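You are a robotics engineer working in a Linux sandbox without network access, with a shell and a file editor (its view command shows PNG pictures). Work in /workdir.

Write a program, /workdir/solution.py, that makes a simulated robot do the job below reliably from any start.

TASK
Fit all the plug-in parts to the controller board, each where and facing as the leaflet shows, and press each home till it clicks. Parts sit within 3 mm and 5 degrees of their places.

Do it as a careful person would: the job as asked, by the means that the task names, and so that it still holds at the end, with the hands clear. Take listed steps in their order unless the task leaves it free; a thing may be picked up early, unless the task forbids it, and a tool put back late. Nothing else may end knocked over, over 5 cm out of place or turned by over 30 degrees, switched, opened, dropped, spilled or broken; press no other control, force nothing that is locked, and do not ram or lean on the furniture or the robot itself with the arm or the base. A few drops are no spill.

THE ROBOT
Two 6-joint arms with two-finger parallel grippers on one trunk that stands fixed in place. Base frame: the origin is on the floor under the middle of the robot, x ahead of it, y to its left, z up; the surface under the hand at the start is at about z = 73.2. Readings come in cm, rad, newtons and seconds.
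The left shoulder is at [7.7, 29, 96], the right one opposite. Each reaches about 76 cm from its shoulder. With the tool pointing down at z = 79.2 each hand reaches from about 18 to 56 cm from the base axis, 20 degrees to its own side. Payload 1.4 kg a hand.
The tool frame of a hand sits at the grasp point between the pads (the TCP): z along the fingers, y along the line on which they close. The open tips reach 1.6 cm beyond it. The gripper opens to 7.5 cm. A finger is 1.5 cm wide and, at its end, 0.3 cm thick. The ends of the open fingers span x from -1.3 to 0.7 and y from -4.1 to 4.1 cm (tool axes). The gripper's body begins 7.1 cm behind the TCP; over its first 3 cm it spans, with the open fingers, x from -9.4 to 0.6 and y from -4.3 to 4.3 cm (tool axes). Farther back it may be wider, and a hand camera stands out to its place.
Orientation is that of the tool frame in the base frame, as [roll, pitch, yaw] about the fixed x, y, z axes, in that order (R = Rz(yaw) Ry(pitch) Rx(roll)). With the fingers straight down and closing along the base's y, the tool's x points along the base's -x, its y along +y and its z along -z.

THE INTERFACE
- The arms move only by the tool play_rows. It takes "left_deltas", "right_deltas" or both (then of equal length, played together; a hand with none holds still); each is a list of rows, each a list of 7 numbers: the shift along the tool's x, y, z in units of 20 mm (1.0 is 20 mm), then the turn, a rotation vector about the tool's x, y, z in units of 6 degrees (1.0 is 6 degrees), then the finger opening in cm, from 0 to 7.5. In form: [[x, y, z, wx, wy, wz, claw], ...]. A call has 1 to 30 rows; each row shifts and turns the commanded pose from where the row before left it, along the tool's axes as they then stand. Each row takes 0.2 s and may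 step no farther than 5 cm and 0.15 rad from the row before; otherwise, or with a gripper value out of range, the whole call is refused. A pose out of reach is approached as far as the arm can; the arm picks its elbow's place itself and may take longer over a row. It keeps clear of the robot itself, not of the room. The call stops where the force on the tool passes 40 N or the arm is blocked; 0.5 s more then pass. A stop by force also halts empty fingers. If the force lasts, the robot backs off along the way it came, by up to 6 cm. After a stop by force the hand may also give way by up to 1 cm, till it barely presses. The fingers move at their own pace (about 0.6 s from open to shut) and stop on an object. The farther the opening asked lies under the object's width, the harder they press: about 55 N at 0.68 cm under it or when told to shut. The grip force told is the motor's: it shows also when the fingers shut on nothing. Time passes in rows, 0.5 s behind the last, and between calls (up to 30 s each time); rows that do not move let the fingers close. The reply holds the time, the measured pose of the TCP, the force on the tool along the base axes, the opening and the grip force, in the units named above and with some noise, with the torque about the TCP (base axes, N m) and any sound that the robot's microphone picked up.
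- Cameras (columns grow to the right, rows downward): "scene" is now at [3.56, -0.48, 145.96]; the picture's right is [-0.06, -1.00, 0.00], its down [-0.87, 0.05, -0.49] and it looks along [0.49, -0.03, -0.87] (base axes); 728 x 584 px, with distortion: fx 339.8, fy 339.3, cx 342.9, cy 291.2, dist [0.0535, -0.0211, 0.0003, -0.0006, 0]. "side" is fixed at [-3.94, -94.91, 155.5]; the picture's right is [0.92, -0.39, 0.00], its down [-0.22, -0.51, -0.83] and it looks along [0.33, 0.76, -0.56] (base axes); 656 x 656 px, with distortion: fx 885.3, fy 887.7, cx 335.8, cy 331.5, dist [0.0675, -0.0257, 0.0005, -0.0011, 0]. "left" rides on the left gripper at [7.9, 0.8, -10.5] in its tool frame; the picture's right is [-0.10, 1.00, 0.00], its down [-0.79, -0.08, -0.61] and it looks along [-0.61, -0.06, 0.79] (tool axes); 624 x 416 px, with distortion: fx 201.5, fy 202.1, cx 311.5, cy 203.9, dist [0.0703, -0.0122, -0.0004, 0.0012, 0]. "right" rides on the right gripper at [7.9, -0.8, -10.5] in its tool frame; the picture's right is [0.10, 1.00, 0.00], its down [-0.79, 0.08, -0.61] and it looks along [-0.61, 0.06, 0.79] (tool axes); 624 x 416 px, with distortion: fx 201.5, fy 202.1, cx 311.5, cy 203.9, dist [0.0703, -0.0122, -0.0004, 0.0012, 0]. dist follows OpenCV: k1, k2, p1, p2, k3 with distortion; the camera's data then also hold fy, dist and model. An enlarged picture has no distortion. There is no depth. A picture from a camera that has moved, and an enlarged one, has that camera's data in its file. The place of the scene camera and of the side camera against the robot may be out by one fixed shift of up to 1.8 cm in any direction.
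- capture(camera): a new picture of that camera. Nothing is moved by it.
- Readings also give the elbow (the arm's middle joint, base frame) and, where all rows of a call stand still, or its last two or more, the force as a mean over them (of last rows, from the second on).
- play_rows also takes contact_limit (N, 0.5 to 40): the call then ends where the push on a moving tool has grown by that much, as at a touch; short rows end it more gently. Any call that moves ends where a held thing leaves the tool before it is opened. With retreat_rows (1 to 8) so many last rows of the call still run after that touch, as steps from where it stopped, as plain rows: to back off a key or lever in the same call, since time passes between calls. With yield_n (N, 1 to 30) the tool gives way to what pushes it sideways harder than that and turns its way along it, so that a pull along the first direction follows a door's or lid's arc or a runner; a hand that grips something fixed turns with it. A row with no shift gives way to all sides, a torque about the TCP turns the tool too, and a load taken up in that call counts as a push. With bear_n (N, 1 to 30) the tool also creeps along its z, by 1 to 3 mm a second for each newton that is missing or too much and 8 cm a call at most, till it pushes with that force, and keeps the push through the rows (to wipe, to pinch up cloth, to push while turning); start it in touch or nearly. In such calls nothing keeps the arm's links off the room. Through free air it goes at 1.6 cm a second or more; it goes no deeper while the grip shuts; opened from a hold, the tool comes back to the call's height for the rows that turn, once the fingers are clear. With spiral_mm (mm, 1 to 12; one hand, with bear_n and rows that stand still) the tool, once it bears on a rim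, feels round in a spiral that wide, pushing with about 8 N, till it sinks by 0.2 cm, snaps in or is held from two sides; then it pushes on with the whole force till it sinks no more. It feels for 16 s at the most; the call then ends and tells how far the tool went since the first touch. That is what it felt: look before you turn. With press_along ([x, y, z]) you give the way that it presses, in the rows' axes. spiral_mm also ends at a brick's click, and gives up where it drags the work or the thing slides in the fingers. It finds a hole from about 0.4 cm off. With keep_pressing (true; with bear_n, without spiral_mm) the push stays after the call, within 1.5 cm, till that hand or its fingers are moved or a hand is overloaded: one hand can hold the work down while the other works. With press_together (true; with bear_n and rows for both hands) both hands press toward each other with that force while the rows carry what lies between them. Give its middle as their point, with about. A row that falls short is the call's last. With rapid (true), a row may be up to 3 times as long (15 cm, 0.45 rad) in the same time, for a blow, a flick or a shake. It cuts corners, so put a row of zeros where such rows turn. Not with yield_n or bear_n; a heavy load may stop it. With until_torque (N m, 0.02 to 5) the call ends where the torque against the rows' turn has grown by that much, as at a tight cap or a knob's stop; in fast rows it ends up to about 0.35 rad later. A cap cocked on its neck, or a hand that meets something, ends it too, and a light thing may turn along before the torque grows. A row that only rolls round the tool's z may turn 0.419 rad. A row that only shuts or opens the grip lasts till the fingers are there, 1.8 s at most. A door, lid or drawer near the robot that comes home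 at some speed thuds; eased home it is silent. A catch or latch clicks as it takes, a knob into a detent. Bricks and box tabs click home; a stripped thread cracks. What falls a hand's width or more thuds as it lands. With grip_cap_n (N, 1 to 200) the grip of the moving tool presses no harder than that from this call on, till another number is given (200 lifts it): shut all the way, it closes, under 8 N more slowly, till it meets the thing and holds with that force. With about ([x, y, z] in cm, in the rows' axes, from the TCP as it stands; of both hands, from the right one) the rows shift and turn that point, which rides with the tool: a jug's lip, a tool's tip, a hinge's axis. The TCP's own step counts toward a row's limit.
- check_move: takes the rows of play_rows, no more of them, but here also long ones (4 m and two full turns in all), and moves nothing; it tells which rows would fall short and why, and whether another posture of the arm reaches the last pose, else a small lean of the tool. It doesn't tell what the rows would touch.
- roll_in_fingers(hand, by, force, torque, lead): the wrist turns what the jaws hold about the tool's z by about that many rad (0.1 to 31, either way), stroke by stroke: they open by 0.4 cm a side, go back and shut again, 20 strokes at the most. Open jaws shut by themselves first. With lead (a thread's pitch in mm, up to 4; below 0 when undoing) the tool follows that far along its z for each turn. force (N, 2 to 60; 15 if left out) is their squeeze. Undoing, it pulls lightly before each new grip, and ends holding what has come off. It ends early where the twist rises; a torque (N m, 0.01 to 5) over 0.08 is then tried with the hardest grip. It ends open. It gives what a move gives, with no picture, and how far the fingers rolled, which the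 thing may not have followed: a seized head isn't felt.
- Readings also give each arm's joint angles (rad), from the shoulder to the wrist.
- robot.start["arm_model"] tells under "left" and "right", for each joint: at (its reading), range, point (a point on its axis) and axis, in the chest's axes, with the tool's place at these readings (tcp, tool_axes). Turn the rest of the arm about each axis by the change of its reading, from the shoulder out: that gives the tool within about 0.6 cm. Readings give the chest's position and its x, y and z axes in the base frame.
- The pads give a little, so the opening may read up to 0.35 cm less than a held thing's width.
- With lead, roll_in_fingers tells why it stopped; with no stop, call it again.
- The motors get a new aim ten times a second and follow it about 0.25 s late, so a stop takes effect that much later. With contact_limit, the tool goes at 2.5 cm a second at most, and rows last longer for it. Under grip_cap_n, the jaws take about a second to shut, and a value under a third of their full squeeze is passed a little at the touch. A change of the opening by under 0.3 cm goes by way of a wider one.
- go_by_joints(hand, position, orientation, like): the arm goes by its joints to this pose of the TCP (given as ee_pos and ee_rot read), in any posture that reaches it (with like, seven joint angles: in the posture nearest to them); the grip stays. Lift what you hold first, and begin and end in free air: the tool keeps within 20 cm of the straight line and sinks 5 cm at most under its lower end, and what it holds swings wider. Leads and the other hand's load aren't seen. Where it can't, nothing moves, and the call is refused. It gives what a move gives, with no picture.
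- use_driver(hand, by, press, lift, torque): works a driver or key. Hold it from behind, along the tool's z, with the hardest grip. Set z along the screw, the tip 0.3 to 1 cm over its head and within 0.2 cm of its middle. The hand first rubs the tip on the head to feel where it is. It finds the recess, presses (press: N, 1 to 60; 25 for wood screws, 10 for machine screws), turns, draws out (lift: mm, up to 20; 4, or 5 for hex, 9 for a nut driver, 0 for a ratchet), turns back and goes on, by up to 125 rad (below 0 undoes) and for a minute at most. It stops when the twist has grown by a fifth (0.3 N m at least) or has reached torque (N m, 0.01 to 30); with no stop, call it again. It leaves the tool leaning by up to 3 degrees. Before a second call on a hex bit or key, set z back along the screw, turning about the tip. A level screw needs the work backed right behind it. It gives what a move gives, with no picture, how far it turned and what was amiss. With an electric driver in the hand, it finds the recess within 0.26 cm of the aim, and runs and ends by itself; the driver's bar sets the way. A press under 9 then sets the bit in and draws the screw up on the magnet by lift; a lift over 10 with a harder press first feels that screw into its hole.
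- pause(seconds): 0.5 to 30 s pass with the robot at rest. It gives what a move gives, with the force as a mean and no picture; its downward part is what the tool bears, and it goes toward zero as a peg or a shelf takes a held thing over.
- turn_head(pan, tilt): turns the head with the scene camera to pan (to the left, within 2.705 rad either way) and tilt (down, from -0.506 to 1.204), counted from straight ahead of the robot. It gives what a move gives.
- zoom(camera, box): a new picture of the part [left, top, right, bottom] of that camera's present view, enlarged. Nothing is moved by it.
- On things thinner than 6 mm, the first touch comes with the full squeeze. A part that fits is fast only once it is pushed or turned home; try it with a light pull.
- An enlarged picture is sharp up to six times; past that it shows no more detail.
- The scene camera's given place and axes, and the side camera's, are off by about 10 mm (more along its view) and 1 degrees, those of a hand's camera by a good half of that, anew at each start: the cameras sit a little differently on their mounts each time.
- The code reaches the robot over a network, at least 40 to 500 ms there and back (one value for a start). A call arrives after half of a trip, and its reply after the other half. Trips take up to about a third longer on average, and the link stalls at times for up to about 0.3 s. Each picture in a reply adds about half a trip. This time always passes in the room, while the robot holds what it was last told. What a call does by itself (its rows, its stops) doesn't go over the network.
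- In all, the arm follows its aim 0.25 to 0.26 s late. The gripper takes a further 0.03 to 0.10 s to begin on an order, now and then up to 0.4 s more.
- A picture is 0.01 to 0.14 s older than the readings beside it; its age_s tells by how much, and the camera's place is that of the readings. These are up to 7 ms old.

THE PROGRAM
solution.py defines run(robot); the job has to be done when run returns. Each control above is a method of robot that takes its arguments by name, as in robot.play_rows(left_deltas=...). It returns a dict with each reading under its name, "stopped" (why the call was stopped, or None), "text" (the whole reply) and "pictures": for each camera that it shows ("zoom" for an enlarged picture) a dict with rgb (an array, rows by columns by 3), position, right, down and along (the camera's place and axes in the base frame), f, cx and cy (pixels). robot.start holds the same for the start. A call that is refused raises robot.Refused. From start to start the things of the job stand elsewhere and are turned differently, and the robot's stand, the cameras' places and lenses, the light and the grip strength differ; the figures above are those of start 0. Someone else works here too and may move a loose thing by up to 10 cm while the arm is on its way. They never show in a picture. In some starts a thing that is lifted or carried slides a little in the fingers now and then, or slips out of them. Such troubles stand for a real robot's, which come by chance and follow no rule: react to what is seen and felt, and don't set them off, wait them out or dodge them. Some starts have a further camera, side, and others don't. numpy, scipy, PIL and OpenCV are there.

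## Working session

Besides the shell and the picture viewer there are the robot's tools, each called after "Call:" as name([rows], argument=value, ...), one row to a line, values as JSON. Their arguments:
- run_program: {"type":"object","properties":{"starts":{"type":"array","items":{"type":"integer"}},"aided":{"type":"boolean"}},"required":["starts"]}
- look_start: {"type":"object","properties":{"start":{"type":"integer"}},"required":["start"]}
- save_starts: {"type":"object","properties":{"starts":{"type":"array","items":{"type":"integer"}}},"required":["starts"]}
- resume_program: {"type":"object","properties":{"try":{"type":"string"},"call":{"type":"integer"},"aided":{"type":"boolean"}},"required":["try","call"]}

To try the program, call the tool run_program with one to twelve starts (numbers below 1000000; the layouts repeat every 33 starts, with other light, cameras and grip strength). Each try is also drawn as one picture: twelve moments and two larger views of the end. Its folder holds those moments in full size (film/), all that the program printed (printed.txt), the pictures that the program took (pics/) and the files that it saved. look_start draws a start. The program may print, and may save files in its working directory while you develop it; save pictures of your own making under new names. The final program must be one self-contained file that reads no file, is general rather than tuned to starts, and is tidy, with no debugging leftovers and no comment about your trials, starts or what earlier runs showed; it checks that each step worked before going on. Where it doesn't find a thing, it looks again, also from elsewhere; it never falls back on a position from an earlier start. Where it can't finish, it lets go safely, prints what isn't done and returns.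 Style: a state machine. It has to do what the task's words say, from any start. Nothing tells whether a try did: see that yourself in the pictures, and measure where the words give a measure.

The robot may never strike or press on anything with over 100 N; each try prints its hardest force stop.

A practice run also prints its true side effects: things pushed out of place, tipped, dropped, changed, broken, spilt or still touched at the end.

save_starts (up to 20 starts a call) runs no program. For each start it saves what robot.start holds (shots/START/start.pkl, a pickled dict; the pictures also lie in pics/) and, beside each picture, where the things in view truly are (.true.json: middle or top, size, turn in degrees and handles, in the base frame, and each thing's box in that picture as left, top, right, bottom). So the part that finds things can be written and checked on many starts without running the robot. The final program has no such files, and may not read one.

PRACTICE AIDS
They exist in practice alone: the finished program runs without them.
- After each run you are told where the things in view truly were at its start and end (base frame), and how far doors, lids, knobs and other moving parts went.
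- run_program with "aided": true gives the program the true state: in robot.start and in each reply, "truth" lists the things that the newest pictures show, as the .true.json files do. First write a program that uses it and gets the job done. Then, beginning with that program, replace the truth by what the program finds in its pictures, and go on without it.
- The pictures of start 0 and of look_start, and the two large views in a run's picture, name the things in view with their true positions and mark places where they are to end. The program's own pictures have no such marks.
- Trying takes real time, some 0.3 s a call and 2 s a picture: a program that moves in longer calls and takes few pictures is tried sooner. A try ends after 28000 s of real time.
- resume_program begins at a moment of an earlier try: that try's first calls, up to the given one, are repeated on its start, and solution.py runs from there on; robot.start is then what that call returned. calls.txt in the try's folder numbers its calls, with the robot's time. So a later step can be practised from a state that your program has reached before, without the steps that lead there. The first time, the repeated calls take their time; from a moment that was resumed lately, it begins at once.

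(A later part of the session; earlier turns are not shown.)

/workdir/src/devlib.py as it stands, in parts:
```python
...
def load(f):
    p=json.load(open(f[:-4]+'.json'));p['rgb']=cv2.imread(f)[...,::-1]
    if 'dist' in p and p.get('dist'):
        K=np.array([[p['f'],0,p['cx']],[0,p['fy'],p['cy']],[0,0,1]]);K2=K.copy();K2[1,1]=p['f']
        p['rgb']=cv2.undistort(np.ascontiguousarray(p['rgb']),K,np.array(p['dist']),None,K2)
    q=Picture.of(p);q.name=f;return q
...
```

```bash
cd /workdir; cat src/vision.py
```

```text
from geom import *

# ---------------------------------------------------------------- box models and their fit to pictures

# Material: colour (RGB) of a face in ordinary light, darkest and brightest share of it that is to be expected.
MATERIALS = {
    "blue": ((30, 72, 165), 0.35, 1.5), "purple": ((92, 40, 150), 0.35, 1.6),
    "red": ((185, 42, 38), 0.35, 1.45), "yellow": ((205, 165, 40), 0.35, 1.4),
    "orange": ((215, 115, 35), 0.35, 1.35), "green": ((50, 145, 70), 0.3, 1.7),
    "grey": ((122, 126, 138), 0.4, 1.6), "white": ((200, 200, 203), 0.38, 1.4),
    "black": ((36, 36, 40), 0.2, 2.2), "gold": ((105, 90, 48), 0.3, 2.0),
    "silver": ((160, 160, 164), 0.4, 1.7), "pcb": ((40, 122, 68), 0.4, 1.6),
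    "steel": ((84, 92, 106), 0.4, 1.6), "pink": ((210, 150, 175), 0.35, 1.3),
    "mat": ((80, 108, 142), 0.4, 1.7),
}
MATERIAL_INDEX = {name: i for i, name in enumerate(MATERIALS)}
COLOURS = np.array([m[0] for m in MATERIALS.values()], np.float32)
SHADES = np.array([m[1:] for m in MATERIALS.values()], np.float32)
CORNERS = np.array([(i, j, k) for i in (0, 1) for j in (0, 1) for k in (0, 1)], float)


def colour_misfit(rgb, material):
    """How far colours are from what the material can look like in shade or with some sheen; 1 is doubtful."""
    c, shade = COLOURS[material], SHADES[material]
    level, c_level = rgb.mean(-1), c.mean(-1)
    tint, c_tint = rgb - level[..., None], c - c_level[..., None]
    plain = level / c_level
    by_tint = (tint * c_tint).sum(-1) / ((c_tint ** 2).sum(-1) + 1e-3)
    gain = np.clip(by_tint, 0.62 * plain, 1.2 * plain)
    off_tint = np.linalg.norm(tint - gain[..., None] * c_tint, axis=-1) / (0.13 * level + 5.0)
    off_level = np.log((plain + 0.02) / np.clip(plain + 0.02, shade[..., 0], shade[..., 1])) / 0.25
    return np.hypot(off_tint, off_level)


class Picture:
    """An undistorted picture with its camera's told pose T."""

    def __init__(self, rgb, f, cx, cy, T):
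        self.rgb, self.f, self.c, self.T = rgb, f, np.array([cx, cy], float), T
        self.size = np.array(rgb.shape[1::-1])
        self.image = cv2.GaussianBlur(rgb.astype(np.float32), (0, 0), 0.7)
        self.blockers = []

    @classmethod
    def of(cls, p):
        axes = Rotation.from_matrix(np.column_stack([p["right"], p["down"], p["along"]])).as_matrix()
        return cls(np.ascontiguousarray(p["rgb"]), p["f"], p["cx"], p["cy"], pose(axes, p["position"]))

    def project(self, P):
        return self.c + self.f * P[..., :2] / np.maximum(P[..., 2:], 0.5)

    def rays(self, uv):
        return np.concatenate([(uv - self.c) / self.f, np.ones(uv.shape[:-1] + (1,))], -1)

    def inside(self, uv, margin=0.0):
        return np.all((uv >= margin) & (uv <= self.size - 1 - margin), axis=-1)

    def sample(self, uv):
        flat = uv.reshape(len(uv), -1, 2).astype(np.float32)
        got = cv2.remap(self.image, flat, None, cv2.INTER_LINEAR, borderMode=cv2.BORDER_REPLICATE)
        return got.reshape(uv.shape[:-1] + (3,))

    def hidden(self, P):
        """Which points (camera frame) lie behind one of the blockers."""
        out = np.zeros(len(P), bool)
        for blocker, C in self.blockers:
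            out |= blocker.depths(C, P / P[:, 2:]) < P[:, 2] - 0.06
        return out


class Model:
    """A rigid thing of boxes: (x0, x1, y0, y1, z0, z1, material[, weight of its edges])."""

    def __init__(self, boxes):
        spans = np.array([b[:6] for b in boxes], float).reshape(-1, 3, 2)
        self.lo, self.hi = spans.min(2), spans.max(2)
        self.material = np.array([MATERIAL_INDEX[b[6]] for b in boxes])
        self.weight = np.array([b[7] if len(b) > 7 else 1.0 for b in boxes])
        self.low, self.high = self.lo.min(0), self.hi.max(0)
        self.centre = (self.low + self.high) / 2
        self.radius = np.linalg.norm(self.high - self.low) / 2
        self.corners = (self.lo[:, None] + CORNERS * (self.hi - self.lo)[:, None]).reshape(-1, 3)
        self.outline = self.low + CORNERS * (self.high - self.low)
        self.sampled = {}

    def cast(self, C, rays):
        """Depth, box and face (0..5) that each camera ray meets first; C is the model's pose in the camera."""
        origin = inv(C)[:3, 3].astype(np.float32)
        d = (rays @ C[:3, :3]).astype(np.float32)
        step = 1 / np.where(np.abs(d) < 1e-7, np.float32(1e-7), d)
        lo, hi = self.lo.astype(np.float32) - origin, self.hi.astype(np.float32) - origin
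        near, far, entries = None, None, []
        for k in range(3):
            a, b = step[:, k, None] * lo[:, k], step[:, k, None] * hi[:, k]
            entries.append(np.minimum(a, b))
            near = entries[k] if k == 0 else np.maximum(near, entries[k])
            far = np.maximum(a, b) if k == 0 else np.minimum(far, np.maximum(a, b))
        near = np.where((near < far) & (near > 0), near, np.inf)
        box = near.argmin(1)
        rows = np.arange(len(d))
        depth = near[rows, box]
        axis = np.argmax([e[rows, box] for e in entries], axis=0)
        return depth, np.where(np.isfinite(depth), box, -1), 2 * axis + (d[rows, axis] < 0)

    def depths(self, C, rays):
        return self.cast(C, rays)[0]

    def edge_points(self, spacing):
        """Points along all box edges: box, place in the box (0..1 each way) and the edge's axis."""
        key = round(2 * math.log2(spacing))
        if key not in self.sampled:
            box, place, axis = [], [], []
            for i in np.flatnonzero(self.weight > 0):
                for a in range(3):
                    n = int((self.hi[i, a] - self.lo[i, a]) / 2 ** (key / 2) + 0.3)
                    if n:
                        p = np.repeat(CORNERS[CORNERS[:, a] == 0], n, axis=0)
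                        p[:, a] = np.tile((np.arange(n) + 0.75) / (n + 0.5), 4)
                        box.append(np.full(4 * n, i))
                        place.append(p)
                        axis.append(np.full(4 * n, a))
            self.sampled[key] = tuple(np.concatenate(x) for x in (box, place, axis))
        return self.sampled[key]

    def points(self, box, place):
        return self.lo[box] + place * (self.hi[box] - self.lo[box])


class Edges:
    """The points of a model's edges that a picture should show, with the materials on their two sides."""

    def __init__(self, model, picture, C, pixels=5.0):
        distance = max(apply(C, model.centre)[2], 5.0)
        box, place, axis = model.edge_points(pixels * distance / picture.f)
        P = model.points(box, place)
        eye = inv(C)[:3, 3]
        facing = np.where(place == 0, eye < P, np.where(place == 1, eye > P, False)).any(1)
        Q = apply(C, P)
        keep = facing & (Q[:, 2] > 3) & picture.inside(picture.project(Q), 4)
        keep[keep] = ~picture.hidden(Q[keep])
        box, place, axis, P, Q = box[keep], place[keep], axis[keep], P[keep], Q[keep]
        uv = picture.project(Q)
        normal = edge_normals(picture, C, Q, axis)
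        (da, ba, fa), (db, bb, fb) = (model.cast(C, picture.rays(uv + s * normal * 0.0015 * picture.f / distance))
                                      for s in (-1, 1))
        ma, mb = np.where(ba >= 0, model.material[ba], -1), np.where(bb >= 0, model.material[bb], -1)
        seen = np.abs(np.minimum(da, db) - Q[:, 2]) < 0.025
        seen &= (ma != mb) | (fa != fb)
        seen &= np.abs((C[:3, :3].T[axis] * Q).sum(1)) < 0.97 * np.linalg.norm(Q, axis=1)
        self.box, self.place, self.axis, self.P = box[seen], place[seen], axis[seen], P[seen]
        self.sides = np.column_stack([ma, mb])[seen]
        self.faces = np.column_stack([fa, fb])[seen]
        self.weight = model.weight[self.box] * np.where(ma == mb, 0.5, 1.0)[seen]

    def search(self, picture, C, reach):
        """Where each point's edge lies in the picture: pixels, normals and how clear the find is (0..1)."""
        Q = apply(C, self.P)
        uv, normal = picture.project(Q), edge_normals(picture, C, Q, self.axis)
        n = int(math.ceil(reach)) + 1
        steps = np.arange(-n - 2, n + 3, dtype=np.float32)
        line = uv[:, None] + steps[:, None] * normal[:, None]
        along = 1.2 * normal[:, None, ::-1] * (1, -1)
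        rgb = (picture.sample(line) + picture.sample(line + along) + picture.sample(line - along)) / 3
        slope = np.linalg.norm(rgb[:, 3:-1] - rgb[:, 1:-3], axis=2)
        score = slope / (slope + 0.1 * rgb[:, 2:-2].mean(2) + 8.0)
        for side, colours in enumerate((rgb[:, :-4], rgb[:, 4:])):
            material = self.sides[:, side, None]
            fits = 1 / (1 + (colour_misfit(colours, np.maximum(material, 0)) / 1.5) ** 2)
            score *= np.where(material >= 0, 0.1 + 0.9 * fits, 0.8)
        expected = COLOURS[self.sides[:, 1]] - COLOURS[self.sides[:, 0]]
        known = (self.sides >= 0).all(1) & (self.sides[:, 0] != self.sides[:, 1])
        against = np.einsum("ksc,kc->ks", rgb[:, 3:-1] - rgb[:, 1:-3], expected) < 0
        score = np.where(known[:, None] & against, 0.4 * score, score)[:, 1:-1]
        peak = (slope[:, 1:-1] >= slope[:, :-2]) & (slope[:, 1:-1] > slope[:, 2:])
        offsets = steps[3:-3]
        best = np.argmax(score * peak * np.exp(-0.7 * (offsets / reach) ** 2), axis=1)
        rows = np.arange(len(uv))
        a, b, c = (slope[rows, best + k] for k in range(3))
        shift = offsets[best] + np.clip(0.5 * (a - c) / np.minimum(a - 2 * b + c, -1e-6), -0.5, 0.5)
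        return uv + shift[:, None] * normal, normal, (score * peak)[rows, best]


def edge_normals(picture, C, Q, axis):
    t = picture.project(Q + 0.01 * C[:3, :3].T[axis]) - picture.project(Q)
    t /= np.linalg.norm(t, axis=1, keepdims=True) + 1e-12
    return t[:, ::-1] * (1, -1)


def edge_system(picture, Q, found, normal, pivot):
    """Pixel misses along the normals, and their change with a turn about the pivot and a shift (camera axes)."""
    miss = ((found - picture.project(Q)) * normal).sum(1)
    g = np.column_stack([normal, -(normal * Q[:, :2]).sum(1) / Q[:, 2]]) * (picture.f / Q[:, 2:])
    return miss, np.hstack([np.cross(Q - pivot, g), g])


class Fit:
    """A fitted pose T, its information matrix (turn about the model's centre, shift) and the share of edges met."""

    def __init__(self, T, information, support, count):
        self.T, self.information, self.support, self.count = T, information, support, count


def fit(model, views, T, reaches=(8, 5, 3, 2, 2), prior=None, pixels=5.0):
    """Fit the pose T of a model to views: (picture, its camera's pose). prior is (pose, information matrix)."""
    views = [(picture, inv(camera)) for picture, camera in views]
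    H, support, count, edges, placed = np.zeros((6, 6)), 0.0, 0, None, None
    for reach in reaches:
        if placed is None or angle_between(placed, T) > 0.04 or np.linalg.norm(placed[:3, 3] - T[:3, 3]) > 0.25:
            edges, placed = [Edges(model, picture, V @ T, pixels) for picture, V in views], T
        used = [(picture, V, e, e.search(picture, V @ T, reach)) for (picture, V), e in zip(views, edges) if len(e.P)]
        count = sum(len(e.P) for e in edges)
        if count < 8:
            return Fit(T, np.zeros((6, 6)), 0.0, count)
        for scale in (reach * 0.6, reach * 0.35, reach * 0.25):
            centre = apply(T, model.centre)
            H, b, met, total = np.zeros((6, 6)), np.zeros(6), 0.0, 0.0
            for picture, V, e, (found, normal, clear) in used:
                miss, J = edge_system(picture, apply(V @ T, e.P), found, normal, apply(V, centre))
                J = np.hstack([J[:, :3] @ V[:3, :3], J[:, 3:] @ V[:3, :3]])
                w = e.weight * clear / (1 + (miss / max(scale, 0.6)) ** 2) ** 2
                H += J.T @ (J * w[:, None]) * 0.5
                b += J.T @ (miss * w) * 0.5
                met += np.sum(e.weight * np.minimum(clear / 0.3, 1) / (1 + (miss / 1.2) ** 4))
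                total += e.weight.sum()
            support = met / total
            A = H + np.diag([3.0, 3.0, 3.0, 1.0, 1.0, 1.0])
            if prior is not None:
                A = A + prior[1]
                b = b + prior[1] @ pose_error(prior[0], T, model.centre)
            step = np.linalg.solve(A, b)
            T = shifted(turned(T, step[:3], centre), step[3:])
    return Fit(T, H, support, count)


def pose_error(goal, T, point):
    """The turn about a point of T's own and the shift of that point that take T to the goal."""
    return np.concatenate([rotvec(goal[:3, :3] @ T[:3, :3].T), apply(goal, point) - apply(T, point)])


def information(turn, shift):
    return np.diag(1 / np.concatenate([np.broadcast_to(turn, 3), np.broadcast_to(shift, 3)]) ** 2)


def best_shift(model, picture, C, radius, pixels=5.0):
    """C turned about the camera so that the model's edges meet the picture's best, within radius pixels."""
    e = Edges(model, picture, C, pixels)
    if len(e.P) < 8:
        return C
    Q = apply(C, e.P)
    uv, normal = picture.project(Q), edge_normals(picture, C, Q, e.axis)
    shrink = 2 if radius > 12 else 1
    lo = np.maximum(uv.min(0) - radius - 6, 0).astype(int)
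    hi = np.minimum(uv.max(0) + radius + 7, picture.size).astype(int)
    image = cv2.GaussianBlur(picture.image[lo[1]:hi[1], lo[0]:hi[0]], (0, 0), 0.5 * shrink)[::shrink, ::shrink]
    gx, gy = (cv2.Sobel(image, cv2.CV_32F, 1 - k, k) / 4 for k in (0, 1))
    floor = 0.12 * image.mean(2) + 10
    r = int(radius / shrink)
    pad = r + 3
    maps = []
    for k in range(8):
        g = np.linalg.norm(gx * math.cos(k * math.pi / 8) + gy * math.sin(k * math.pi / 8), axis=2)
        full = np.sqrt((gx ** 2 + gy ** 2).sum(2)) + 1e-3
        maps.append(np.pad(cv2.blur(g / (g + floor) * (g / full) ** 3, (2, 2)), pad))
    likely = {m: np.pad(0.15 + 0.85 / (1 + (colour_misfit(image, m) / 1.5) ** 2), pad)
              for m in np.unique(e.sides[e.sides >= 0])}
    total = np.zeros((2 * r + 1, 2 * r + 1), np.float32)
    direction = np.round(np.arctan2(normal[:, 1], normal[:, 0]) / (math.pi / 8)).astype(int) % 8

    def window(a, p):
        x, y = np.round((p - lo) / shrink).astype(int) + 3
        return a[y:y + 2 * r + 1, x:x + 2 * r + 1]

    for i in np.linspace(0, len(uv) - 1, min(len(uv), 700)).astype(int):
        s = e.weight[i] * window(maps[direction[i]], uv[i])
        for side, sign in enumerate((-1, 1)):
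            if e.sides[i, side] >= 0:
                s = s * window(likely[e.sides[i, side]], uv[i] + 2.5 * sign * normal[i])
        total += s
    y, x = np.unravel_index(np.argmax(total), total.shape)
    middle = uv.mean(0)
    a, b = (unit(picture.rays(p)) for p in (middle, middle + shrink * np.array([x - r, y - r])))
    return turned(C, np.cross(a, b), np.zeros(3))


def find_near(model, picture, C, radius, turns=(0.0,), prior=None, pixels=5.0):
    """The best fit around a roughly known pose C in the camera, tried at several turns about the line of sight."""
    best = None
    for angle in turns:
        centre = apply(C, model.centre)
        start = best_shift(model, picture, turned(C, angle * unit(centre), centre), radius, pixels)
        first = min(12.0, max(3.0, 0.06 * model.radius * picture.f / centre[2]))
        got = fit(model, [(picture, np.eye(4))], start, (first, 0.7 * first, 0.5 * first, 2.5, 2, 2),
                  None if prior is None else (start, prior), pixels)
        if best is None or got.support > best.support:
            best = got
    return best
```

```bash
cd /workdir; cat src/exp2.py src/devlib.py solution.py
```

```text
from arms import *
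import pickle,time
np.set_printoptions(precision=2,suppress=True,linewidth=160)
PARK=np.array([-0.8,-0.1,1.75,1.25,0,0])
def down(yaw=0,lean=0,side=0): return rz(np.radians(yaw))@ry(np.pi-np.radians(lean))@rx(np.radians(side))
def sounds(t): return [l for l in t.split('\n') if 'sound' in l or 'click' in l or 'stop' in l]
class E:
    def __init__(s,robot,board):
        s.r=robot;s.a={h:Arm(robot,h) for h in SIDE};s.cal=Calibration(list(s.a.values()),board);s.log=[];s.t0=time.time()
        for a in s.a.values(): a.jump(PARK)
    def look(s,a,p=None,z=3.,tag='',**k):
        pic=a.look(p,z);s.log.append(dict(tag=tag,hand=a.hand,stance=pic.stance,width=pic.width,reply=dict(pictures=1),**k));return pic
    def save(s):
        pickle.dump(s.log,open('log.pkl','wb'));pickle.dump(({h:(a.errors,a.mount) for h,a in s.a.items()},s.cal.board),open('cal.pkl','wb'));print('real s',time.time()-s.t0)
    def view(s,a,P,R,d):
        M=a.mount;return pose(R,np.array(P)-R@(M[:3,3]+M[:3,2]*d))
    def calibrate(s,h):
        a=s.a[h];sg=SIDE[h];B=s.cal.board[:3,3];pics=[]
        for i,(y,l,sd) in enumerate(((30,5,0),(110,-10,15),(60,25,-20),(-30,10,15),(0,-15,-10))):
            T=s.view(a,B,down(-sg*y,l,sg*sd),27);q=a.solve(T)
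            if joint_margin(q)<.05: print('skip',i);continue
            if i==0: a.move([a.solve(pose(down(-sg*y),[30,sg*20,92]))],pace=2)
            a.move([q],pace=2,rest=2);p=s.look(a,None,2.6,'cal')
            if not pics: print(a.find_fingers([p]));a.add_fingers(p)
            C=inv(a.camera())@s.cal.board
            r=find_near(BOARD,p,C,90 if len(pics)<2 else 25,(-.15,-.1,-.05,0,.05,.1,.15) if not pics else (0,));pics.append(p)
            er=pose_error(r.T,C,BOARD.centre);print('cal',round(r.support,2),np.degrees(er[:3]),er[3:])
            if r.support>.45: s.cal.add(a,p,r)
    def reach(s,a,T,n=2,tol=.1,**k):
        a.move(a.line(T),**k)
        for i in range(n):
            if np.linalg.norm(a.tool[:3,3]-T[:3,3])<tol: break
            a.move([a.solve(T)])
    def see(s,a,m,T,z=4,rad=40,tag='part',pri=information(.05,[5,5,.3])):
        p=s.look(a,apply(T,m.centre),z,tag);r=find_near(m,p,inv(a.camera())@T,rad,(0,),pri)
        T2=a.camera()@r.T;er=pose_error(T2,T,m.centre);print(tag,round(r.support,2),np.degrees(er[:3]),er[3:]);return T2
    def both(s,a,m,H,z=4,tag='both',rad=25):
        p=s.look(a,a.tool[:3,3]+a.tool[:3,2]*2,z,tag)
        r=fit(m,[(p,np.eye(4))],H,(8,5,3,2,2),(H,information(.03,.1)));p.blockers.append((m,r.T))
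        C=inv(a.camera())@s.cal.board;b=find_near(BOARD,p,C,rad,(0,),information(.004,.2))
        s.log[-1].update(part=r.T,board=b.T)
        return inv(b.T)@r.T,r.T,b,r
    def land(s,a,H,B,goal,tol=.04):
        """H part in camera, B board pose as now seen, goal pose on board at touch"""
        G=B@goal;n=[0]
        def state():
            T=a.camera()@H;J=point_jacobian(a.hand,a.joints,T[:3,3]);slide=J[:2]-np.outer(J[:2,1]/J[2,1],J[2])
            d=T[:3,3]-G[:3,3];return d[:2]-J[:2,1]/J[2,1]*d[2],slide,d[2],J
        def wanted():
            miss,slide,h,J=state();c=np.zeros(6);c[3:5]=np.linalg.solve(slide[:,3:5],-miss);n[0]+=1
            return np.where(np.abs(c)*np.linalg.norm(slide,axis=0)>tol,c,0)
        ok=a.creep(wanted);miss,slide,h,J=state()
        q=a.joints;q[1]+=-h/J[2,1];aim=a.stance.read+np.clip(a.aim-a.stance.read,*(0.6*a.lag));aim[1]=a.motor_angles(q)[1]+a.lead(np.ones(6))[1]-.25/J[2,1]
        a.play([aim]*2)
        return ok,n[0],miss,h,q
from vision import *
import json,glob,pickle,os
np.set_printoptions(precision=3,suppress=True,linewidth=170)
def load(f):
    p=json.load(open(f[:-4]+'.json'));p['rgb']=cv2.imread(f)[...,::-1]
    if 'dist' in p and p.get('dist'):
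        K=np.array([[p['f'],0,p['cx']],[0,p['fy'],p['cy']],[0,0,1]]);K2=K.copy();K2[1,1]=p['f']
        p['rgb']=cv2.undistort(np.ascontiguousarray(p['rgb']),K,np.array(p['dist']),None,K2)
    q=Picture.of(p);q.name=f;return q
def logpics(run):
    L=[e for e in pickle.load(open(run+'/log.pkl','rb')) if e['reply']['pictures']]
    F=sorted(f for f in glob.glob(run+'/pics/*.png') if not os.path.basename(f).startswith('000'))
    assert len(L)==len(F),(len(L),len(F))
    return list(zip(L,F))
def overlay(items,pic,scale=2,crop=True,pad=15,size=None):
    pts=[]
    for m,C in items:
        e=Edges(m,pic,C,2.5);pts.append(pic.project(apply(C,e.P)))
    uv=np.vstack(pts)
    if crop and len(uv):
        lo=np.maximum(uv.min(0)-pad,0).astype(int);hi=np.minimum(uv.max(0)+pad,pic.size).astype(int)
    else: lo=np.zeros(2,int);hi=pic.size
    if size: scale=size/max(hi-lo)
    im=cv2.resize(pic.rgb[lo[1]:hi[1],lo[0]:hi[0],::-1],None,fx=scale,fy=scale,interpolation=cv2.INTER_CUBIC)
    im=(255*(im/255.)**0.8).astype(np.uint8)
    for k,p in enumerate(pts):
        for q in ((p-lo+.5)*scale-.5): cv2.circle(im,(int(q[0]*16),int(q[1]*16)),10,[(0,255,255),(255,0,255),(255,255,0),(0,0,255)][k%4],-1,cv2.LINE_AA,4)
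    return im
def montage(ims,cols,out='/workdir/tmp/m.jpg',labels=None):
    H=max(i.shape[0] for i in ims);W=max(i.shape[1] for i in ims)
    rows=(len(ims)+cols-1)//cols;M=np.zeros((rows*H,cols*W,3),np.uint8)
    for k,i in enumerate(ims):
        M[k//cols*H:k//cols*H+i.shape[0],k%cols*W:k%cols*W+i.shape[1]]=i
        if labels: cv2.putText(M,str(labels[k]),(k%cols*W+3,k//cols*H+13),0,0.45,(255,255,255),1,cv2.LINE_AA)
    cv2.imwrite(out,M,[cv2.IMWRITE_JPEG_QUALITY,90])
def param_fit(make,th,sig,pics,Cs,reaches=(4,3,2,2,2,2),pixels=3.):
    """joint fit of model parameters and poses"""
    names=[k for k in th if sig.get(k,sig['*'])>0];th=dict(th);th0=dict(th);Cs=list(Cs);n=len(names)
    for reach in reaches:
        m=make(th);ms=[make({**th,k:th[k]+1e-3}) for k in names]
        data=[]
        for p,C in zip(pics,Cs):
            e=Edges(m,p,C,pixels);data.append((e,e.search(p,C,reach),np.array([(mm.points(e.box,e.place)-e.P)/1e-3 for mm in ms])))
        d=np.zeros(n)
        for it in range(3):
            N=n+6*len(pics);H=np.zeros((N,N));b=np.zeros(N);rs=[]
            for i,(p,(e,(found,normal,clear),dP)) in enumerate(zip(pics,data)):
                C=Cs[i];miss,J=edge_system(p,apply(C,e.P+np.tensordot(d,dP,1)),found,normal,apply(C,m.centre))
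                Jt=np.einsum('kc,nkc->kn',J[:,3:]@C[:3,:3],dP);JJ=np.hstack([Jt,J]);w=e.weight*clear/(1+(miss/max(.7,reach*.35))**2)**2
                ix=np.r_[np.arange(n),n+6*i+np.arange(6)];H[np.ix_(ix,ix)]+=JJ.T@(JJ*w[:,None]);b[ix]+=JJ.T@(miss*w);rs.append(np.sqrt(np.sum(w*miss**2)/w.sum()))
            for j,k in enumerate(names):
                s=sig.get(k,sig['*']);H[j,j]+=1/s**2;b[j]+=(th0[k]-th[k]-d[j])/s**2
            H[np.arange(n,N),np.arange(n,N)]+=1
            x=np.linalg.solve(H,b);d+=x[:n]
            for i in range(len(pics)): Cs[i]=shifted(turned(Cs[i],x[n+6*i:n+6*i+3],apply(Cs[i],m.centre)),x[n+6*i+3:n+6*i+6])
        for j,k in enumerate(names): th[k]+=d[j]
    sd=np.sqrt(np.diag(np.linalg.inv(H)))[:n]
    print(' '.join('%s=%.3f(%d)'%(k,th[k],1000*s) for k,s in zip(names,sd)));print('rms',np.array(rs).round(2))
    return th,Cs
import sys;sys.path.insert(0,'/workdir/src')
from exp2 import *
def run(robot):
    x=E(robot,pose(rz(-np.pi/2),[47.5,-.6,75.26]));rng=np.random.default_rng(0)
    try: go(x,rng)
    finally: x.save()
def go(x,rng):
    x.calibrate('left');a=x.a['left'];m=KINDS['blue driver'].model;B=x.cal.board
    P=pose(rz(np.radians(-87)),[36.1,13.1,B[2,3]-2.06]);G=pose(down(90,20),[0,0,1.75])@pose(None,[.25,0,-1.1])
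    a.move([a.solve(shifted(P@G,[0,0,9]))],pace=2,rest=2);P=x.see(a,m,P,5,120)
    x.reach(a,shifted(P@G,[0,0,2.5]),claw=2.4);P=x.see(a,m,P,5,40)
    x.reach(a,P@G,pace=.3);a.grip(0,5);P=x.see(a,m,P,5,20);H=inv(a.camera())@P
    x.reach(a,shifted(a.tool,[0,0,7]),0);P=x.see(a,m,a.camera()@H,5,20);H=inv(a.camera())@P
    S=pose(None,STEPS[0][2]);M=shifted(S,[0,0,.61])
    def tool_for(rel): return B@rel@inv(a.camera_on_tool()@H)
    x.reach(a,tool_for(shifted(S,[0,0,5])),0)
    offs=[(0,0),(.06,0),(-.1,0),(.14,0),(-.18,0),(0,.06),(0,-.06),(0,.12),(0,-.12),(0,.18),(0,-.18),(.1,.1),(-.08,-.08),(0,0)]
    for i,o in enumerate(offs):
        o=np.r_[o,0];x.reach(a,tool_for(shifted(M,o+[0,0,.45])),1,.2,pace=.5)
        rel,H,b,r=x.both(a,m,H);B=a.camera()@b.T
        ok,n,miss,h,q=x.land(a,H,B,shifted(M,o));rel,H,b,r=x.both(a,m,H);s1=rel[:3,3]-M[:3,3]
        t=a.push(q,(a.camera()@H)[:3,3],9);rel,H,b,r=x.both(a,m,H,rad=40)
        print(i,o[:2],ok,n,miss,'h %.2f'%h,'touch',s1,'9N',rel[:3,3]-M[:3,3],np.degrees(rotvec(rel)).round(1),a.force.round(),round(b.support,2),t)
        if i==len(offs)-1 or t: break
        a.push(q,(a.camera()@H)[:3,3],0,1);a.move(a.line(shifted(a.tool,[0,0,1.]),.5))
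    for F in (12,14,16,18,20,22):
        t=a.push(q,(a.camera()@H)[:3,3],F);print('F',F,a.force,t)
        if t: break
    a.push(q,(a.camera()@H)[:3,3],0);rel,H,b,r=x.both(a,m,H,rad=40);print('seat',rel[:3,3]-S[:3,3],np.degrees(rotvec(rel)))
    a.grip(2.2);x.reach(a,shifted(a.tool,[0,0,6]),0)
    P=pose(rz(np.radians(64)),[43.8,4.8,74.15]);m=KINDS['purple driver'].model;G=pose(down(-90,10),[0,0,1.95])@pose(None,[.25,0,-1.1])
    a.move([a.solve(shifted(P@G,[0,0,7]))],rest=2);P=x.see(a,m,P,5,120)
    x.reach(a,shifted(P@G,[0,0,2.5]),claw=2.4);P=x.see(a,m,P,5,40);print('foot',P[:3,3])
    x.reach(a,P@G,pace=.3);print(inv(P)@a.tool[:,3]);a.grip(0,5);print('width',a.width);x.see(a,m,P,5,20);T=a.tool;q=a.joints
    for F in (4,8,12,16,20,25):
        t=a.push(q,T[:3,3],-F);print(F,a.tool[:3,3]-T[:3,3],a.force,a.width,t);x.look(a,None,4,'pull')
        if a.tool[2,3]-T[2,3]>1.5: break
    a.move([a.solve(pose(down(-20),[34,14,88]))])
    b=x.a['right'];C=np.array([36,0,90.])
    TA=pose(down(-90,50),C);print(a.solve(TA));a.move([a.solve(TA@pose(None,[0,0,-2]))],claw=2)
    TB=pose(down(90,50)@rz(np.pi/2),C)
    if joint_margin(b.solve(TB))<0: TB=pose(down(90,50)@rz(-np.pi/2),C)
    print(b.solve(TB));b.move([b.solve(TB@pose(None,[0,0,-16]))],claw=2)
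    for d in (10,7,5,4,3):
        T=TB@pose(None,[0,0,-d]);b.move(b.line(T));print(d,b.tool[:3,3]-T[:3,3],b.force,b.reply['stopped'],[k for k in b.reply if ' ' in k and not k.startswith(('left','right','chest','head'))]);x.look(b,None,2,'near')
```

```bash
cd /workdir; cat runs/016_start0/printed.txt | tail -40; tail -30 runs/016_start0/calls.txt; ls runs/016_start0 runs/016_start0/pics | tail -30; cat mont.py crop.py
```

```text
0 [0 0] True 7 [0.05 0.01] h 0.32 touch [0.   0.12 0.1 ] 9N [ 0.    0.04 -0.08] [0.8 0.2 0.8] [ 2. -1.  6.] 0.63 
1 [0.06 0.  ] False 11 [-0.09  0.06] h 0.40 touch [ 0.05 -0.18 -0.02] 9N [ 0.05 -0.19 -0.04] [-0.1  0.2 -0.1] [-4.  2.  6.] 0.64 
2 [-0.1  0. ] False 11 [-0.06 -0.08] h -0.01 touch [ 0.   -0.04 -0.03] 9N [-0.   -0.07 -0.08] [ 0.2 -0.  -0.1] [-4.  1.  5.] 0.63 
3 [0.14 0.  ] True 4 [-0.03  0.01] h 0.56 touch [ 0.23 -0.04  0.4 ] 9N [ 0.09 -0.29 -0.11] [-1.2  0.   0.1] [ 2. -2.  6.] 0.63 
4 [-0.18  0.  ] True 2 [0.02 0.02] h -0.02 touch [-0.22  0.01 -0.01] 9N [-0.23 -0.01 -0.04] [0.3 0.5 0.2] [-1. -0.  4.] 0.62 
5 [0.   0.06] True 4 [-0.04  0.01] h 0.47 touch [-0.    0.07  0.01] 9N [-0.    0.01 -0.09] [-0.5  0.5 -0. ] [-3.  1.  4.] 0.64 
6 [ 0.   -0.06] True 7 [-0.01  0.05] h 0.38 touch [-0.   -0.    0.12] 9N [-0.   -0.12 -0.04] [-0.4  0.4 -0.1] [ 2. -1.  6.] 0.64 
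7 [0.   0.12] True 1 [-0.   -0.04] h 0.58 touch [-0.    0.12  0.  ] 9N [-0.    0.09 -0.07] [-0.4  0.3  0. ] [0. 1. 4.] 0.63 
8 [ 0.   -0.12] True 11 [-0.    0.04] h 0.24 touch [ 0.04 -0.1   0.22] 9N [-0.03 -0.2  -0.02] [ 0.   0.1 -0.3] [0. 0. 6.] 0.64 
9 [0.   0.18] True 5 [-0.01  0.01] h 0.26 touch [-0.24  0.08 -0.03] 9N [-0.24  0.07 -0.03] [-0.2  1.   0.5] [-2.  2.  4.] 0.6 
10 [ 0.   -0.18] True 6 [-0.01 -0.03] h 0.22 touch [ 0.06 -0.38 -0.03] 9N [ 0.05 -0.39 -0.05] [-1.  -0.  -0.3] [ 3. -3.  8.] 0.63 
11 [0.1 0.1] False 11 [-0.07  0.09] h 0.50 touch [-0.01  0.09  0.12] 9N [-0.    0.01 -0.03] [0.1 0.3 0.1] [ 1. -1.  4.] 0.63 
12 [-0.08 -0.08] True 1 [-0.03 -0.02] h 0.54 touch [ 0.   -0.    0.02] 9N [ 0.   -0.04 -0.04] [-0.3 -0.7 -0.1] [ 1. -0.  4.] 0.63 
13 [0 0] True 2 [0.01 0.04] h 0.46 touch [0.07 0.13 0.31] 9N [-0.   -0.09 -0.08] [-0.4  0.1  0.4] [ 3. -2.  6.] 0.63 
F 12 [ 1.7 -1.2  7.9] 
F 14 [-3.7  2.7  9.1] 
F 16 [ 0.7 -0.1 10.6] 
F 18 [ 2.3 -0.1 12.2] 
F 20 [ 3.3 -0.8 12.9] snap
seat [-0.    0.   -0.01] [-0.05  0.24  0.17]
part 0.42 [-0.5  -0.25 -0.09] [-0.08  0.13 -0.1 ]
part 0.41 [ 0.07 -0.29  0.19] [-0.04  0.07 -0.02]
foot [43.69  5.   74.03]
[-0.08  0.15  3.12  1.  ]
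width 1.0
part 0.26 [-0.12 -0.41 -0.18] [ 0.18 -0.05  0.17]
4 [ 0.06  0.12 -0.03] [-2.5  2.5 -5.1] 1.0 
8 [ 0.01  0.07 -0.03] [-2.1  0.4 -9. ] 1.0 
12 [-0.02  0.01  0.01] [  0.9  -0.1 -11. ] 1.0 
16 [-0.08 -0.06  0.01] [  0.8   0.3 -15.7] 1.0 
20 [-0.01  0.02  0.01] [ -0.9   0.3 -18.9] 1.0 
25 [-0.08  0.02  0.04] [  0.4  -0.2 -24.1] 1.0 
[ 0.59  0.28  1.98  0.29 -0.69 -0.76]
[ 0.46  0.44  1.9   0.31 -0.75  0.66]
10 [ 0.3  -0.5  -0.68] [ 0.8 -1.3  1.9] None ['stops so far']
7 [ 0.3  -0.45 -0.27] [ 0.3 -0.7  2. ] None ['stops so far']
5 [ 0.24 -0.36 -0.46] [0.2 0.  0.9] None ['stops so far']
4 [ 0.36 -0.44  0.18] [ 0.8 -1.7  1.6] None ['stops so far']
3 [ 0.32 -0.44 -0.46] [-0.5 -0.1  1.7] None ['stops so far']
real s 267.8488094806671
227 205.0 s play_rows
228 205.9 s play_rows
229 206.9 s play_rows
230 210.1 s play_rows
231 210.1 s zoom
232 211.4 s play_rows
233 211.4 s zoom
234 212.6 s play_rows
235 212.7 s zoom
236 213.9 s play_rows
237 213.9 s zoom
238 215.1 s play_rows
239 215.2 s zoom
240 216.4 s play_rows
241 216.4 s zoom
242 217.6 s play_rows
243 217.7 s zoom
244 218.9 s play_rows
245 220.7 s play_rows
246 223.4 s play_rows
247 224.9 s play_rows
248 225.0 s zoom
249 226.4 s play_rows
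250 226.4 s zoom
251 227.6 s play_rows
252 227.7 s zoom
253 228.7 s play_rows
254 228.7 s zoom
255 229.7 s play_rows
256 229.8 s zoom
248_zoom.json
248_zoom.png
252_zoom.json
252_zoom.png
256_zoom.json
256_zoom.png
262_zoom.json
262_zoom.png
264_zoom.json
264_zoom.png
266_zoom.json
266_zoom.png
268_zoom.json
268_zoom.png
270_zoom.json
270_zoom.png
273_zoom.json
273_zoom.png
275_zoom.json
275_zoom.png
280_zoom.json
280_zoom.png
282_zoom.json
282_zoom.png
284_zoom.json
284_zoom.png
287_zoom.json
287_zoom.png
289_zoom.json
289_zoom.png
import cv2,numpy as np,sys
# mont.py out cols scale files...
out,cols,sc=sys.argv[1],int(sys.argv[2]),float(sys.argv[3]);ims=[]
for f in sys.argv[4:]:
    im=cv2.imread(f)
    if im is None: print('missing',f);continue
    im=cv2.resize(im,None,fx=sc,fy=sc,interpolation=cv2.INTER_AREA if sc<1 else cv2.INTER_CUBIC)
    cv2.putText(im,f.split('/')[-1][:-4],(3,14),0,0.5,(0,255,255),1);ims.append(im)
H=max(i.shape[0] for i in ims);W=max(i.shape[1] for i in ims)
rows=(len(ims)+cols-1)//cols;M=np.zeros((rows*H,cols*W,3),np.uint8)
for k,i in enumerate(ims): M[k//cols*H:k//cols*H+i.shape[0],k%cols*W:k%cols*W+i.shape[1]]=i
cv2.imwrite(out,M,[cv2.IMWRITE_JPEG_QUALITY,92])
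import cv2,numpy as np,sys
# crop.py out cols half scale file:u:v ...
out,cols,half,sc=sys.argv[1],int(sys.argv[2]),int(sys.argv[3]),float(sys.argv[4]);ims=[]
for a in sys.argv[5:]:
    f,u,v=a.split(':');im=cv2.imread(f);u=int(u);v=int(v)
    im=cv2.copyMakeBorder(im,half,half,half,half,0)[v:v+2*half,u:u+2*half]
    im=cv2.resize(im,None,fx=sc,fy=sc,interpolation=cv2.INTER_CUBIC)
    im=(255*(im/255.)**0.75).astype(np.uint8)
    cv2.putText(im,a.split('/')[-1],(3,14),0,0.45,(0,255,255),1);ims.append(im)
H,W=ims[0].shape[:2]
rows=(len(ims)+cols-1)//cols;M=np.zeros((rows*H,cols*W,3),np.uint8)
for k,i in enumerate(ims): M[k//cols*H:k//cols*H+H,k%cols*W:k%cols*W+W]=i
cv2.imwrite(out,M,[cv2.IMWRITE_JPEG_QUALITY,92])
```

View /workdir/start0/pics/000_scene.png

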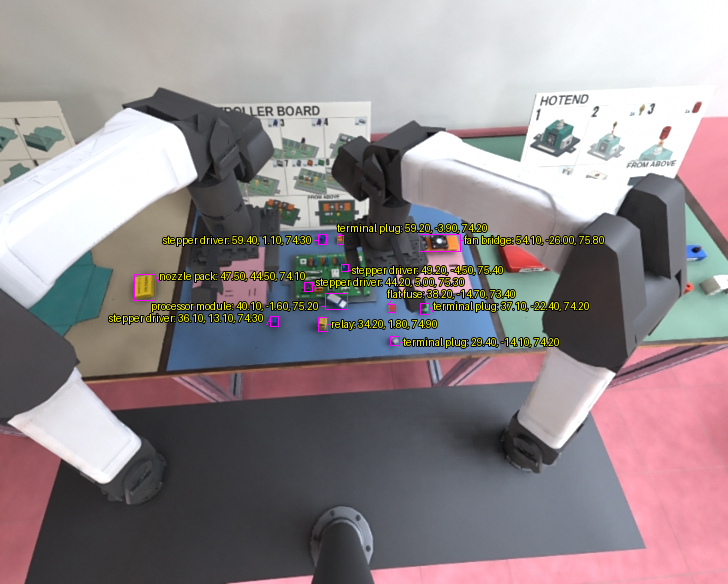

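```bash
cd /workdir; P=runs/016_start0/pics; ls $P/*.png | tail -16; python3 mont.py tmp/m.jpg 3 0.75 $P/248_zoom.png $P/252_zoom.png $P/256_zoom.png $P/262_zoom.png $P/275_zoom.png $P/289_zoom.png; ls runs/016_start0 runs/016_start0/film
```

```text
runs/016_start0/pics/240_zoom.png
runs/016_start0/pics/248_zoom.png
runs/016_start0/pics/252_zoom.png
runs/016_start0/pics/256_zoom.png
runs/016_start0/pics/262_zoom.png
runs/016_start0/pics/264_zoom.png
runs/016_start0/pics/266_zoom.png
runs/016_start0/pics/268_zoom.png
runs/016_start0/pics/270_zoom.png
runs/016_start0/pics/273_zoom.png
runs/016_start0/pics/275_zoom.png
runs/016_start0/pics/280_zoom.png
runs/016_start0/pics/282_zoom.png
runs/016_start0/pics/284_zoom.png
runs/016_start0/pics/287_zoom.png
runs/016_start0/pics/289_zoom.png
runs/016_start0:
cal.pkl
calls.txt
film
film.png
log.pkl
pics
printed.txt
solution.py

runs/016_start0/film:
00_0s.png
01_17s.png
02_33s.png
03_50s.png
04_67s.png
05_84s.png
06_106s.png
07_125s.png
08_146s.png
09_173s.png
10_205s.png
11_230s.png
```

View /workdir/tmp/m.jpg

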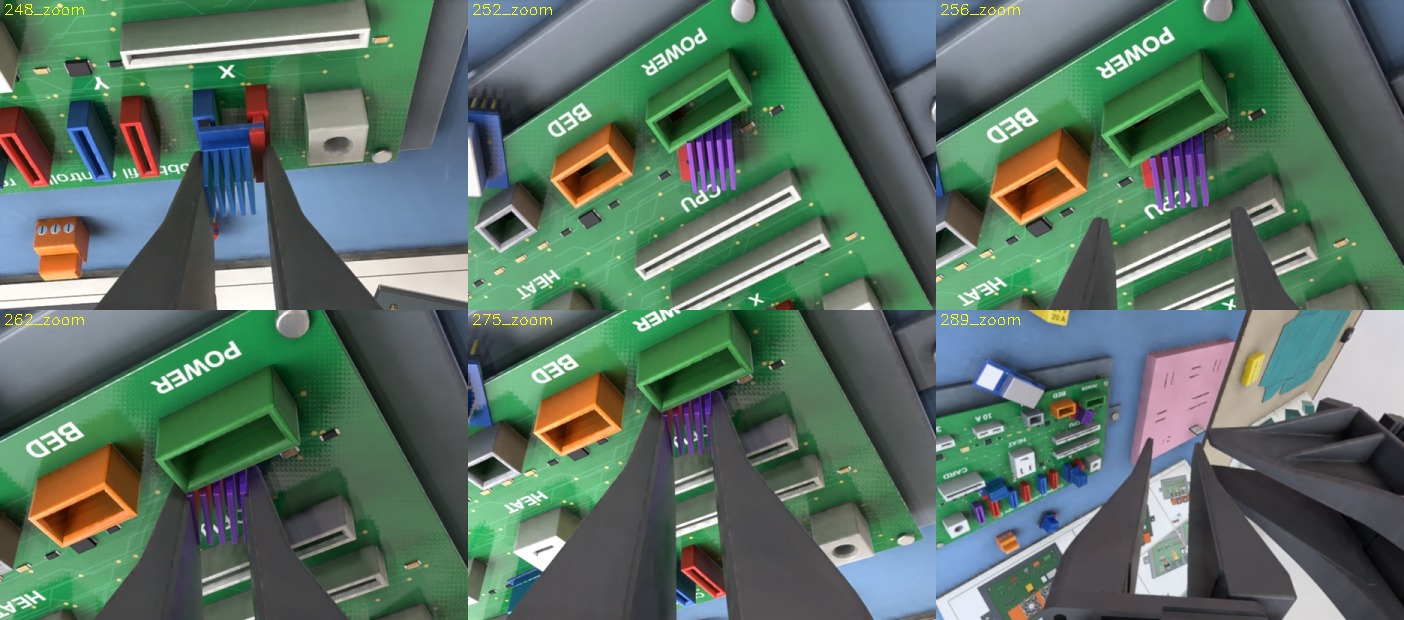

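```bash
cd /workdir; cat dump.py; python3 dump.py 0 2; python3 -c "
import json;d=json.load(open('shots/0/pics/000_scene.true.json'));print(json.dumps(d)[:900])"; ls shots/0 shots/0/pics
```

```text
import json,glob,sys,pickle
for s in map(int,sys.argv[1:]):
    d=json.load(open(f'shots/{s}/pics/000_scene.true.json'))
    st=pickle.load(open(f'shots/{s}/start.pkl','rb'))
    print('== start',s,list(st['pictures']), st['left_ee_pos'],st['right_ee_pos'], st['head pan, tilt'])
    for t in d['things']:
        print('  %-18s'%t['name'],t['centre'],t['size'],t['yaw'],t['tilt'],t['foot_top_z'],{k:v for k,v in t.items() if k not in('name','centre','size','yaw','tilt','foot_top_z','box')} or '')
== start 0 ['scene', 'right', 'left', 'side'] [30.64, 12.71, 100.38] [31.9, -10.18, 95.78] [-0.059, 1.063]
  stepper driver     [36.1, 13.1, 74.3] [1.5, 2.0, 2.3] -87.0 0 [73.2, 75.5] 
  stepper driver     [49.2, -4.5, 75.4] [1.5, 2.0, 2.3] -175.0 0 [74.3, 76.6] 
  stepper driver     [59.4, 1.1, 74.3] [1.5, 2.0, 2.3] -116.0 0 [73.2, 75.5] 
  stepper driver     [44.2, 5.0, 75.3] [1.5, 2.0, 2.3] 64.0 0 [74.1, 76.4] 
  processor module   [40.1, -1.6, 75.2] [5.1, 2.1, 1.8] -126.0 1 [74.3, 76.1] 
  relay              [34.2, 1.8, 74.9] [1.6, 2.3, 3.4] 76.0 0 [73.2, 76.6] 
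  memory card        [54.8, 28.0, 75.0] [2.4, 0.2, 3.2] -90.0 2 [73.4, 76.6] 
  terminal plug      [37.1, -22.4, 74.2] [2.1, 1.5, 2.1] -21.0 0 [73.2, 75.3] 
  terminal plug      [59.2, -3.9, 74.2] [1.6, 1.5, 2.1] 90.0 180 [73.2, 75.3] 
  terminal plug      [29.4, -14.1, 74.2] [1.1, 1.5, 2.1] -58.0 0 [73.2, 75.3] 
  flat fuse          [38.2, -14.7, 73.4] [1.9, 0.5, 1.9] -4.0 87 [73.1, 73.7] 
  flat fuse          [51.3, -11.0, 74.2] [1.9, 0.5, 1.9] -49.0 87 [73.9, 74.5] 
  fan bridge         [54.1, -26.0, 75.8] [15.4, 4.4, 4.1] -90.0 0 [73.8, 77.9] 
  nozzle pack        [47.5, 44.5, 74.1] [5.6, 3.8, 1.8] -170.0 0 [73.2, 75.0] 
== start 2 ['scene', 'right', 'left', 'side'] [30.89, 12.94, 95.77] [31.55, -10.01, 95.85] [0.133, 1.105]
  stepper driver     [34.1, 14.2, 75.1] [1.5, 2.0, 2.3] -3.0 0 [74.0, 76.3] 
  stepper driver     [22.0, 36.4, 74.3] [1.5, 2.0, 2.3] 17.0 0 [73.2, 75.5] 
  stepper driver     [62.7, 23.5, 74.3] [1.5, 2.0, 2.3] -39.0 0 [73.2, 75.5] 
  stepper driver     [25.9, -5.5, 74.3] [1.5, 2.0, 2.3] -142.0 0 [73.2, 75.5] 
  processor module   [28.3, 13.9, 74.4] [5.1, 2.1, 1.8] -155.0 27 [73.1, 75.7] 
  relay              [47.8, 15.8, 74.9] [1.6, 2.3, 3.4] 116.0 0 [73.2, 76.6] 
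  memory card        [44.8, 33.0, 75.0] [2.4, 0.2, 3.2] -90.0 2 [73.4, 76.6] 
  terminal plug      [51.9, 0.9, 74.2] [2.1, 1.5, 2.1] -121.0 0 [73.2, 75.3] 
  terminal plug      [26.1, -0.8, 74.2] [1.6, 1.5, 2.1] -51.0 0 [73.2, 75.3] 
  terminal plug      [48.7, -27.1, 74.2] [1.1, 1.5, 2.1] -46.0 0 [73.2, 75.3] 
  flat fuse          [20.8, -10.4, 73.4] [1.9, 0.5, 1.9] 72.0 87 [73.1, 73.7] 
  flat fuse          [46.8, -33.2, 73.4] [1.9, 0.5, 1.9] 29.0 95 [73.0, 73.8] 
  fan bridge         [40.1, -8.9, 74.8] [15.4, 4.4, 4.1] -1.0 49 [71.8, 77.8] 
  controller board leaflet [65.3, -4.7, 86.5] [42.0, 19.3, 26.5] -88.0 0 [73.2, 99.7] 
  nozzle pack        [37.5, 49.5, 74.1] [5.6, 3.8, 1.8] -170.0 0 [73.2, 75.0] 
  scrap tray         [40.5, -46.0, 74.6] [12.0, 9.0, 2.8] -90.0 0 [73.2, 76.0] 
{"time_s": 0.0, "things": [{"name": "stepper driver", "centre": [36.1, 13.1, 74.3], "size": [1.5, 2.0, 2.3], "yaw": -87.0, "tilt": 0, "foot_top_z": [73.2, 75.5], "box": [270, 316, 278, 326]}, {"name": "stepper driver", "centre": [49.2, -4.5, 75.4], "size": [1.5, 2.0, 2.3], "yaw": -175.0, "tilt": 0, "foot_top_z": [74.3, 76.6], "box": [341, 264, 348, 271]}, {"name": "stepper driver", "centre": [59.4, 1.1, 74.3], "size": [1.5, 2.0, 2.3], "yaw": -116.0, "tilt": 0, "foot_top_z": [73.2, 75.5], "box": [318, 234, 326, 244]}, {"name": "stepper driver", "centre": [44.2, 5.0, 75.3], "size": [1.5, 2.0, 2.3], "yaw": 64.0, "tilt": 0, "foot_top_z": [74.1, 76.4], "box": [304, 282, 312, 291]}, {"name": "processor module", "centre": [40.1, -1.6, 75.2], "size": [5.1, 2.1, 1.8], "yaw": -126.0, "tilt": 1, "foot_top_z": [74.3, 76.1], "box": [325, 293, 347, 309]}, {"name": "relay", "centre": [34.2, 1.8, 74.9],
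shots/0:
pics
start.pkl

shots/0/pics:
000_left.json
000_left.png
000_left.true.json
000_right.json
000_right.png
000_right.true.json
000_scene.json
000_scene.png
000_scene.true.json
000_side.json
000_side.png
000_side.true.json
```

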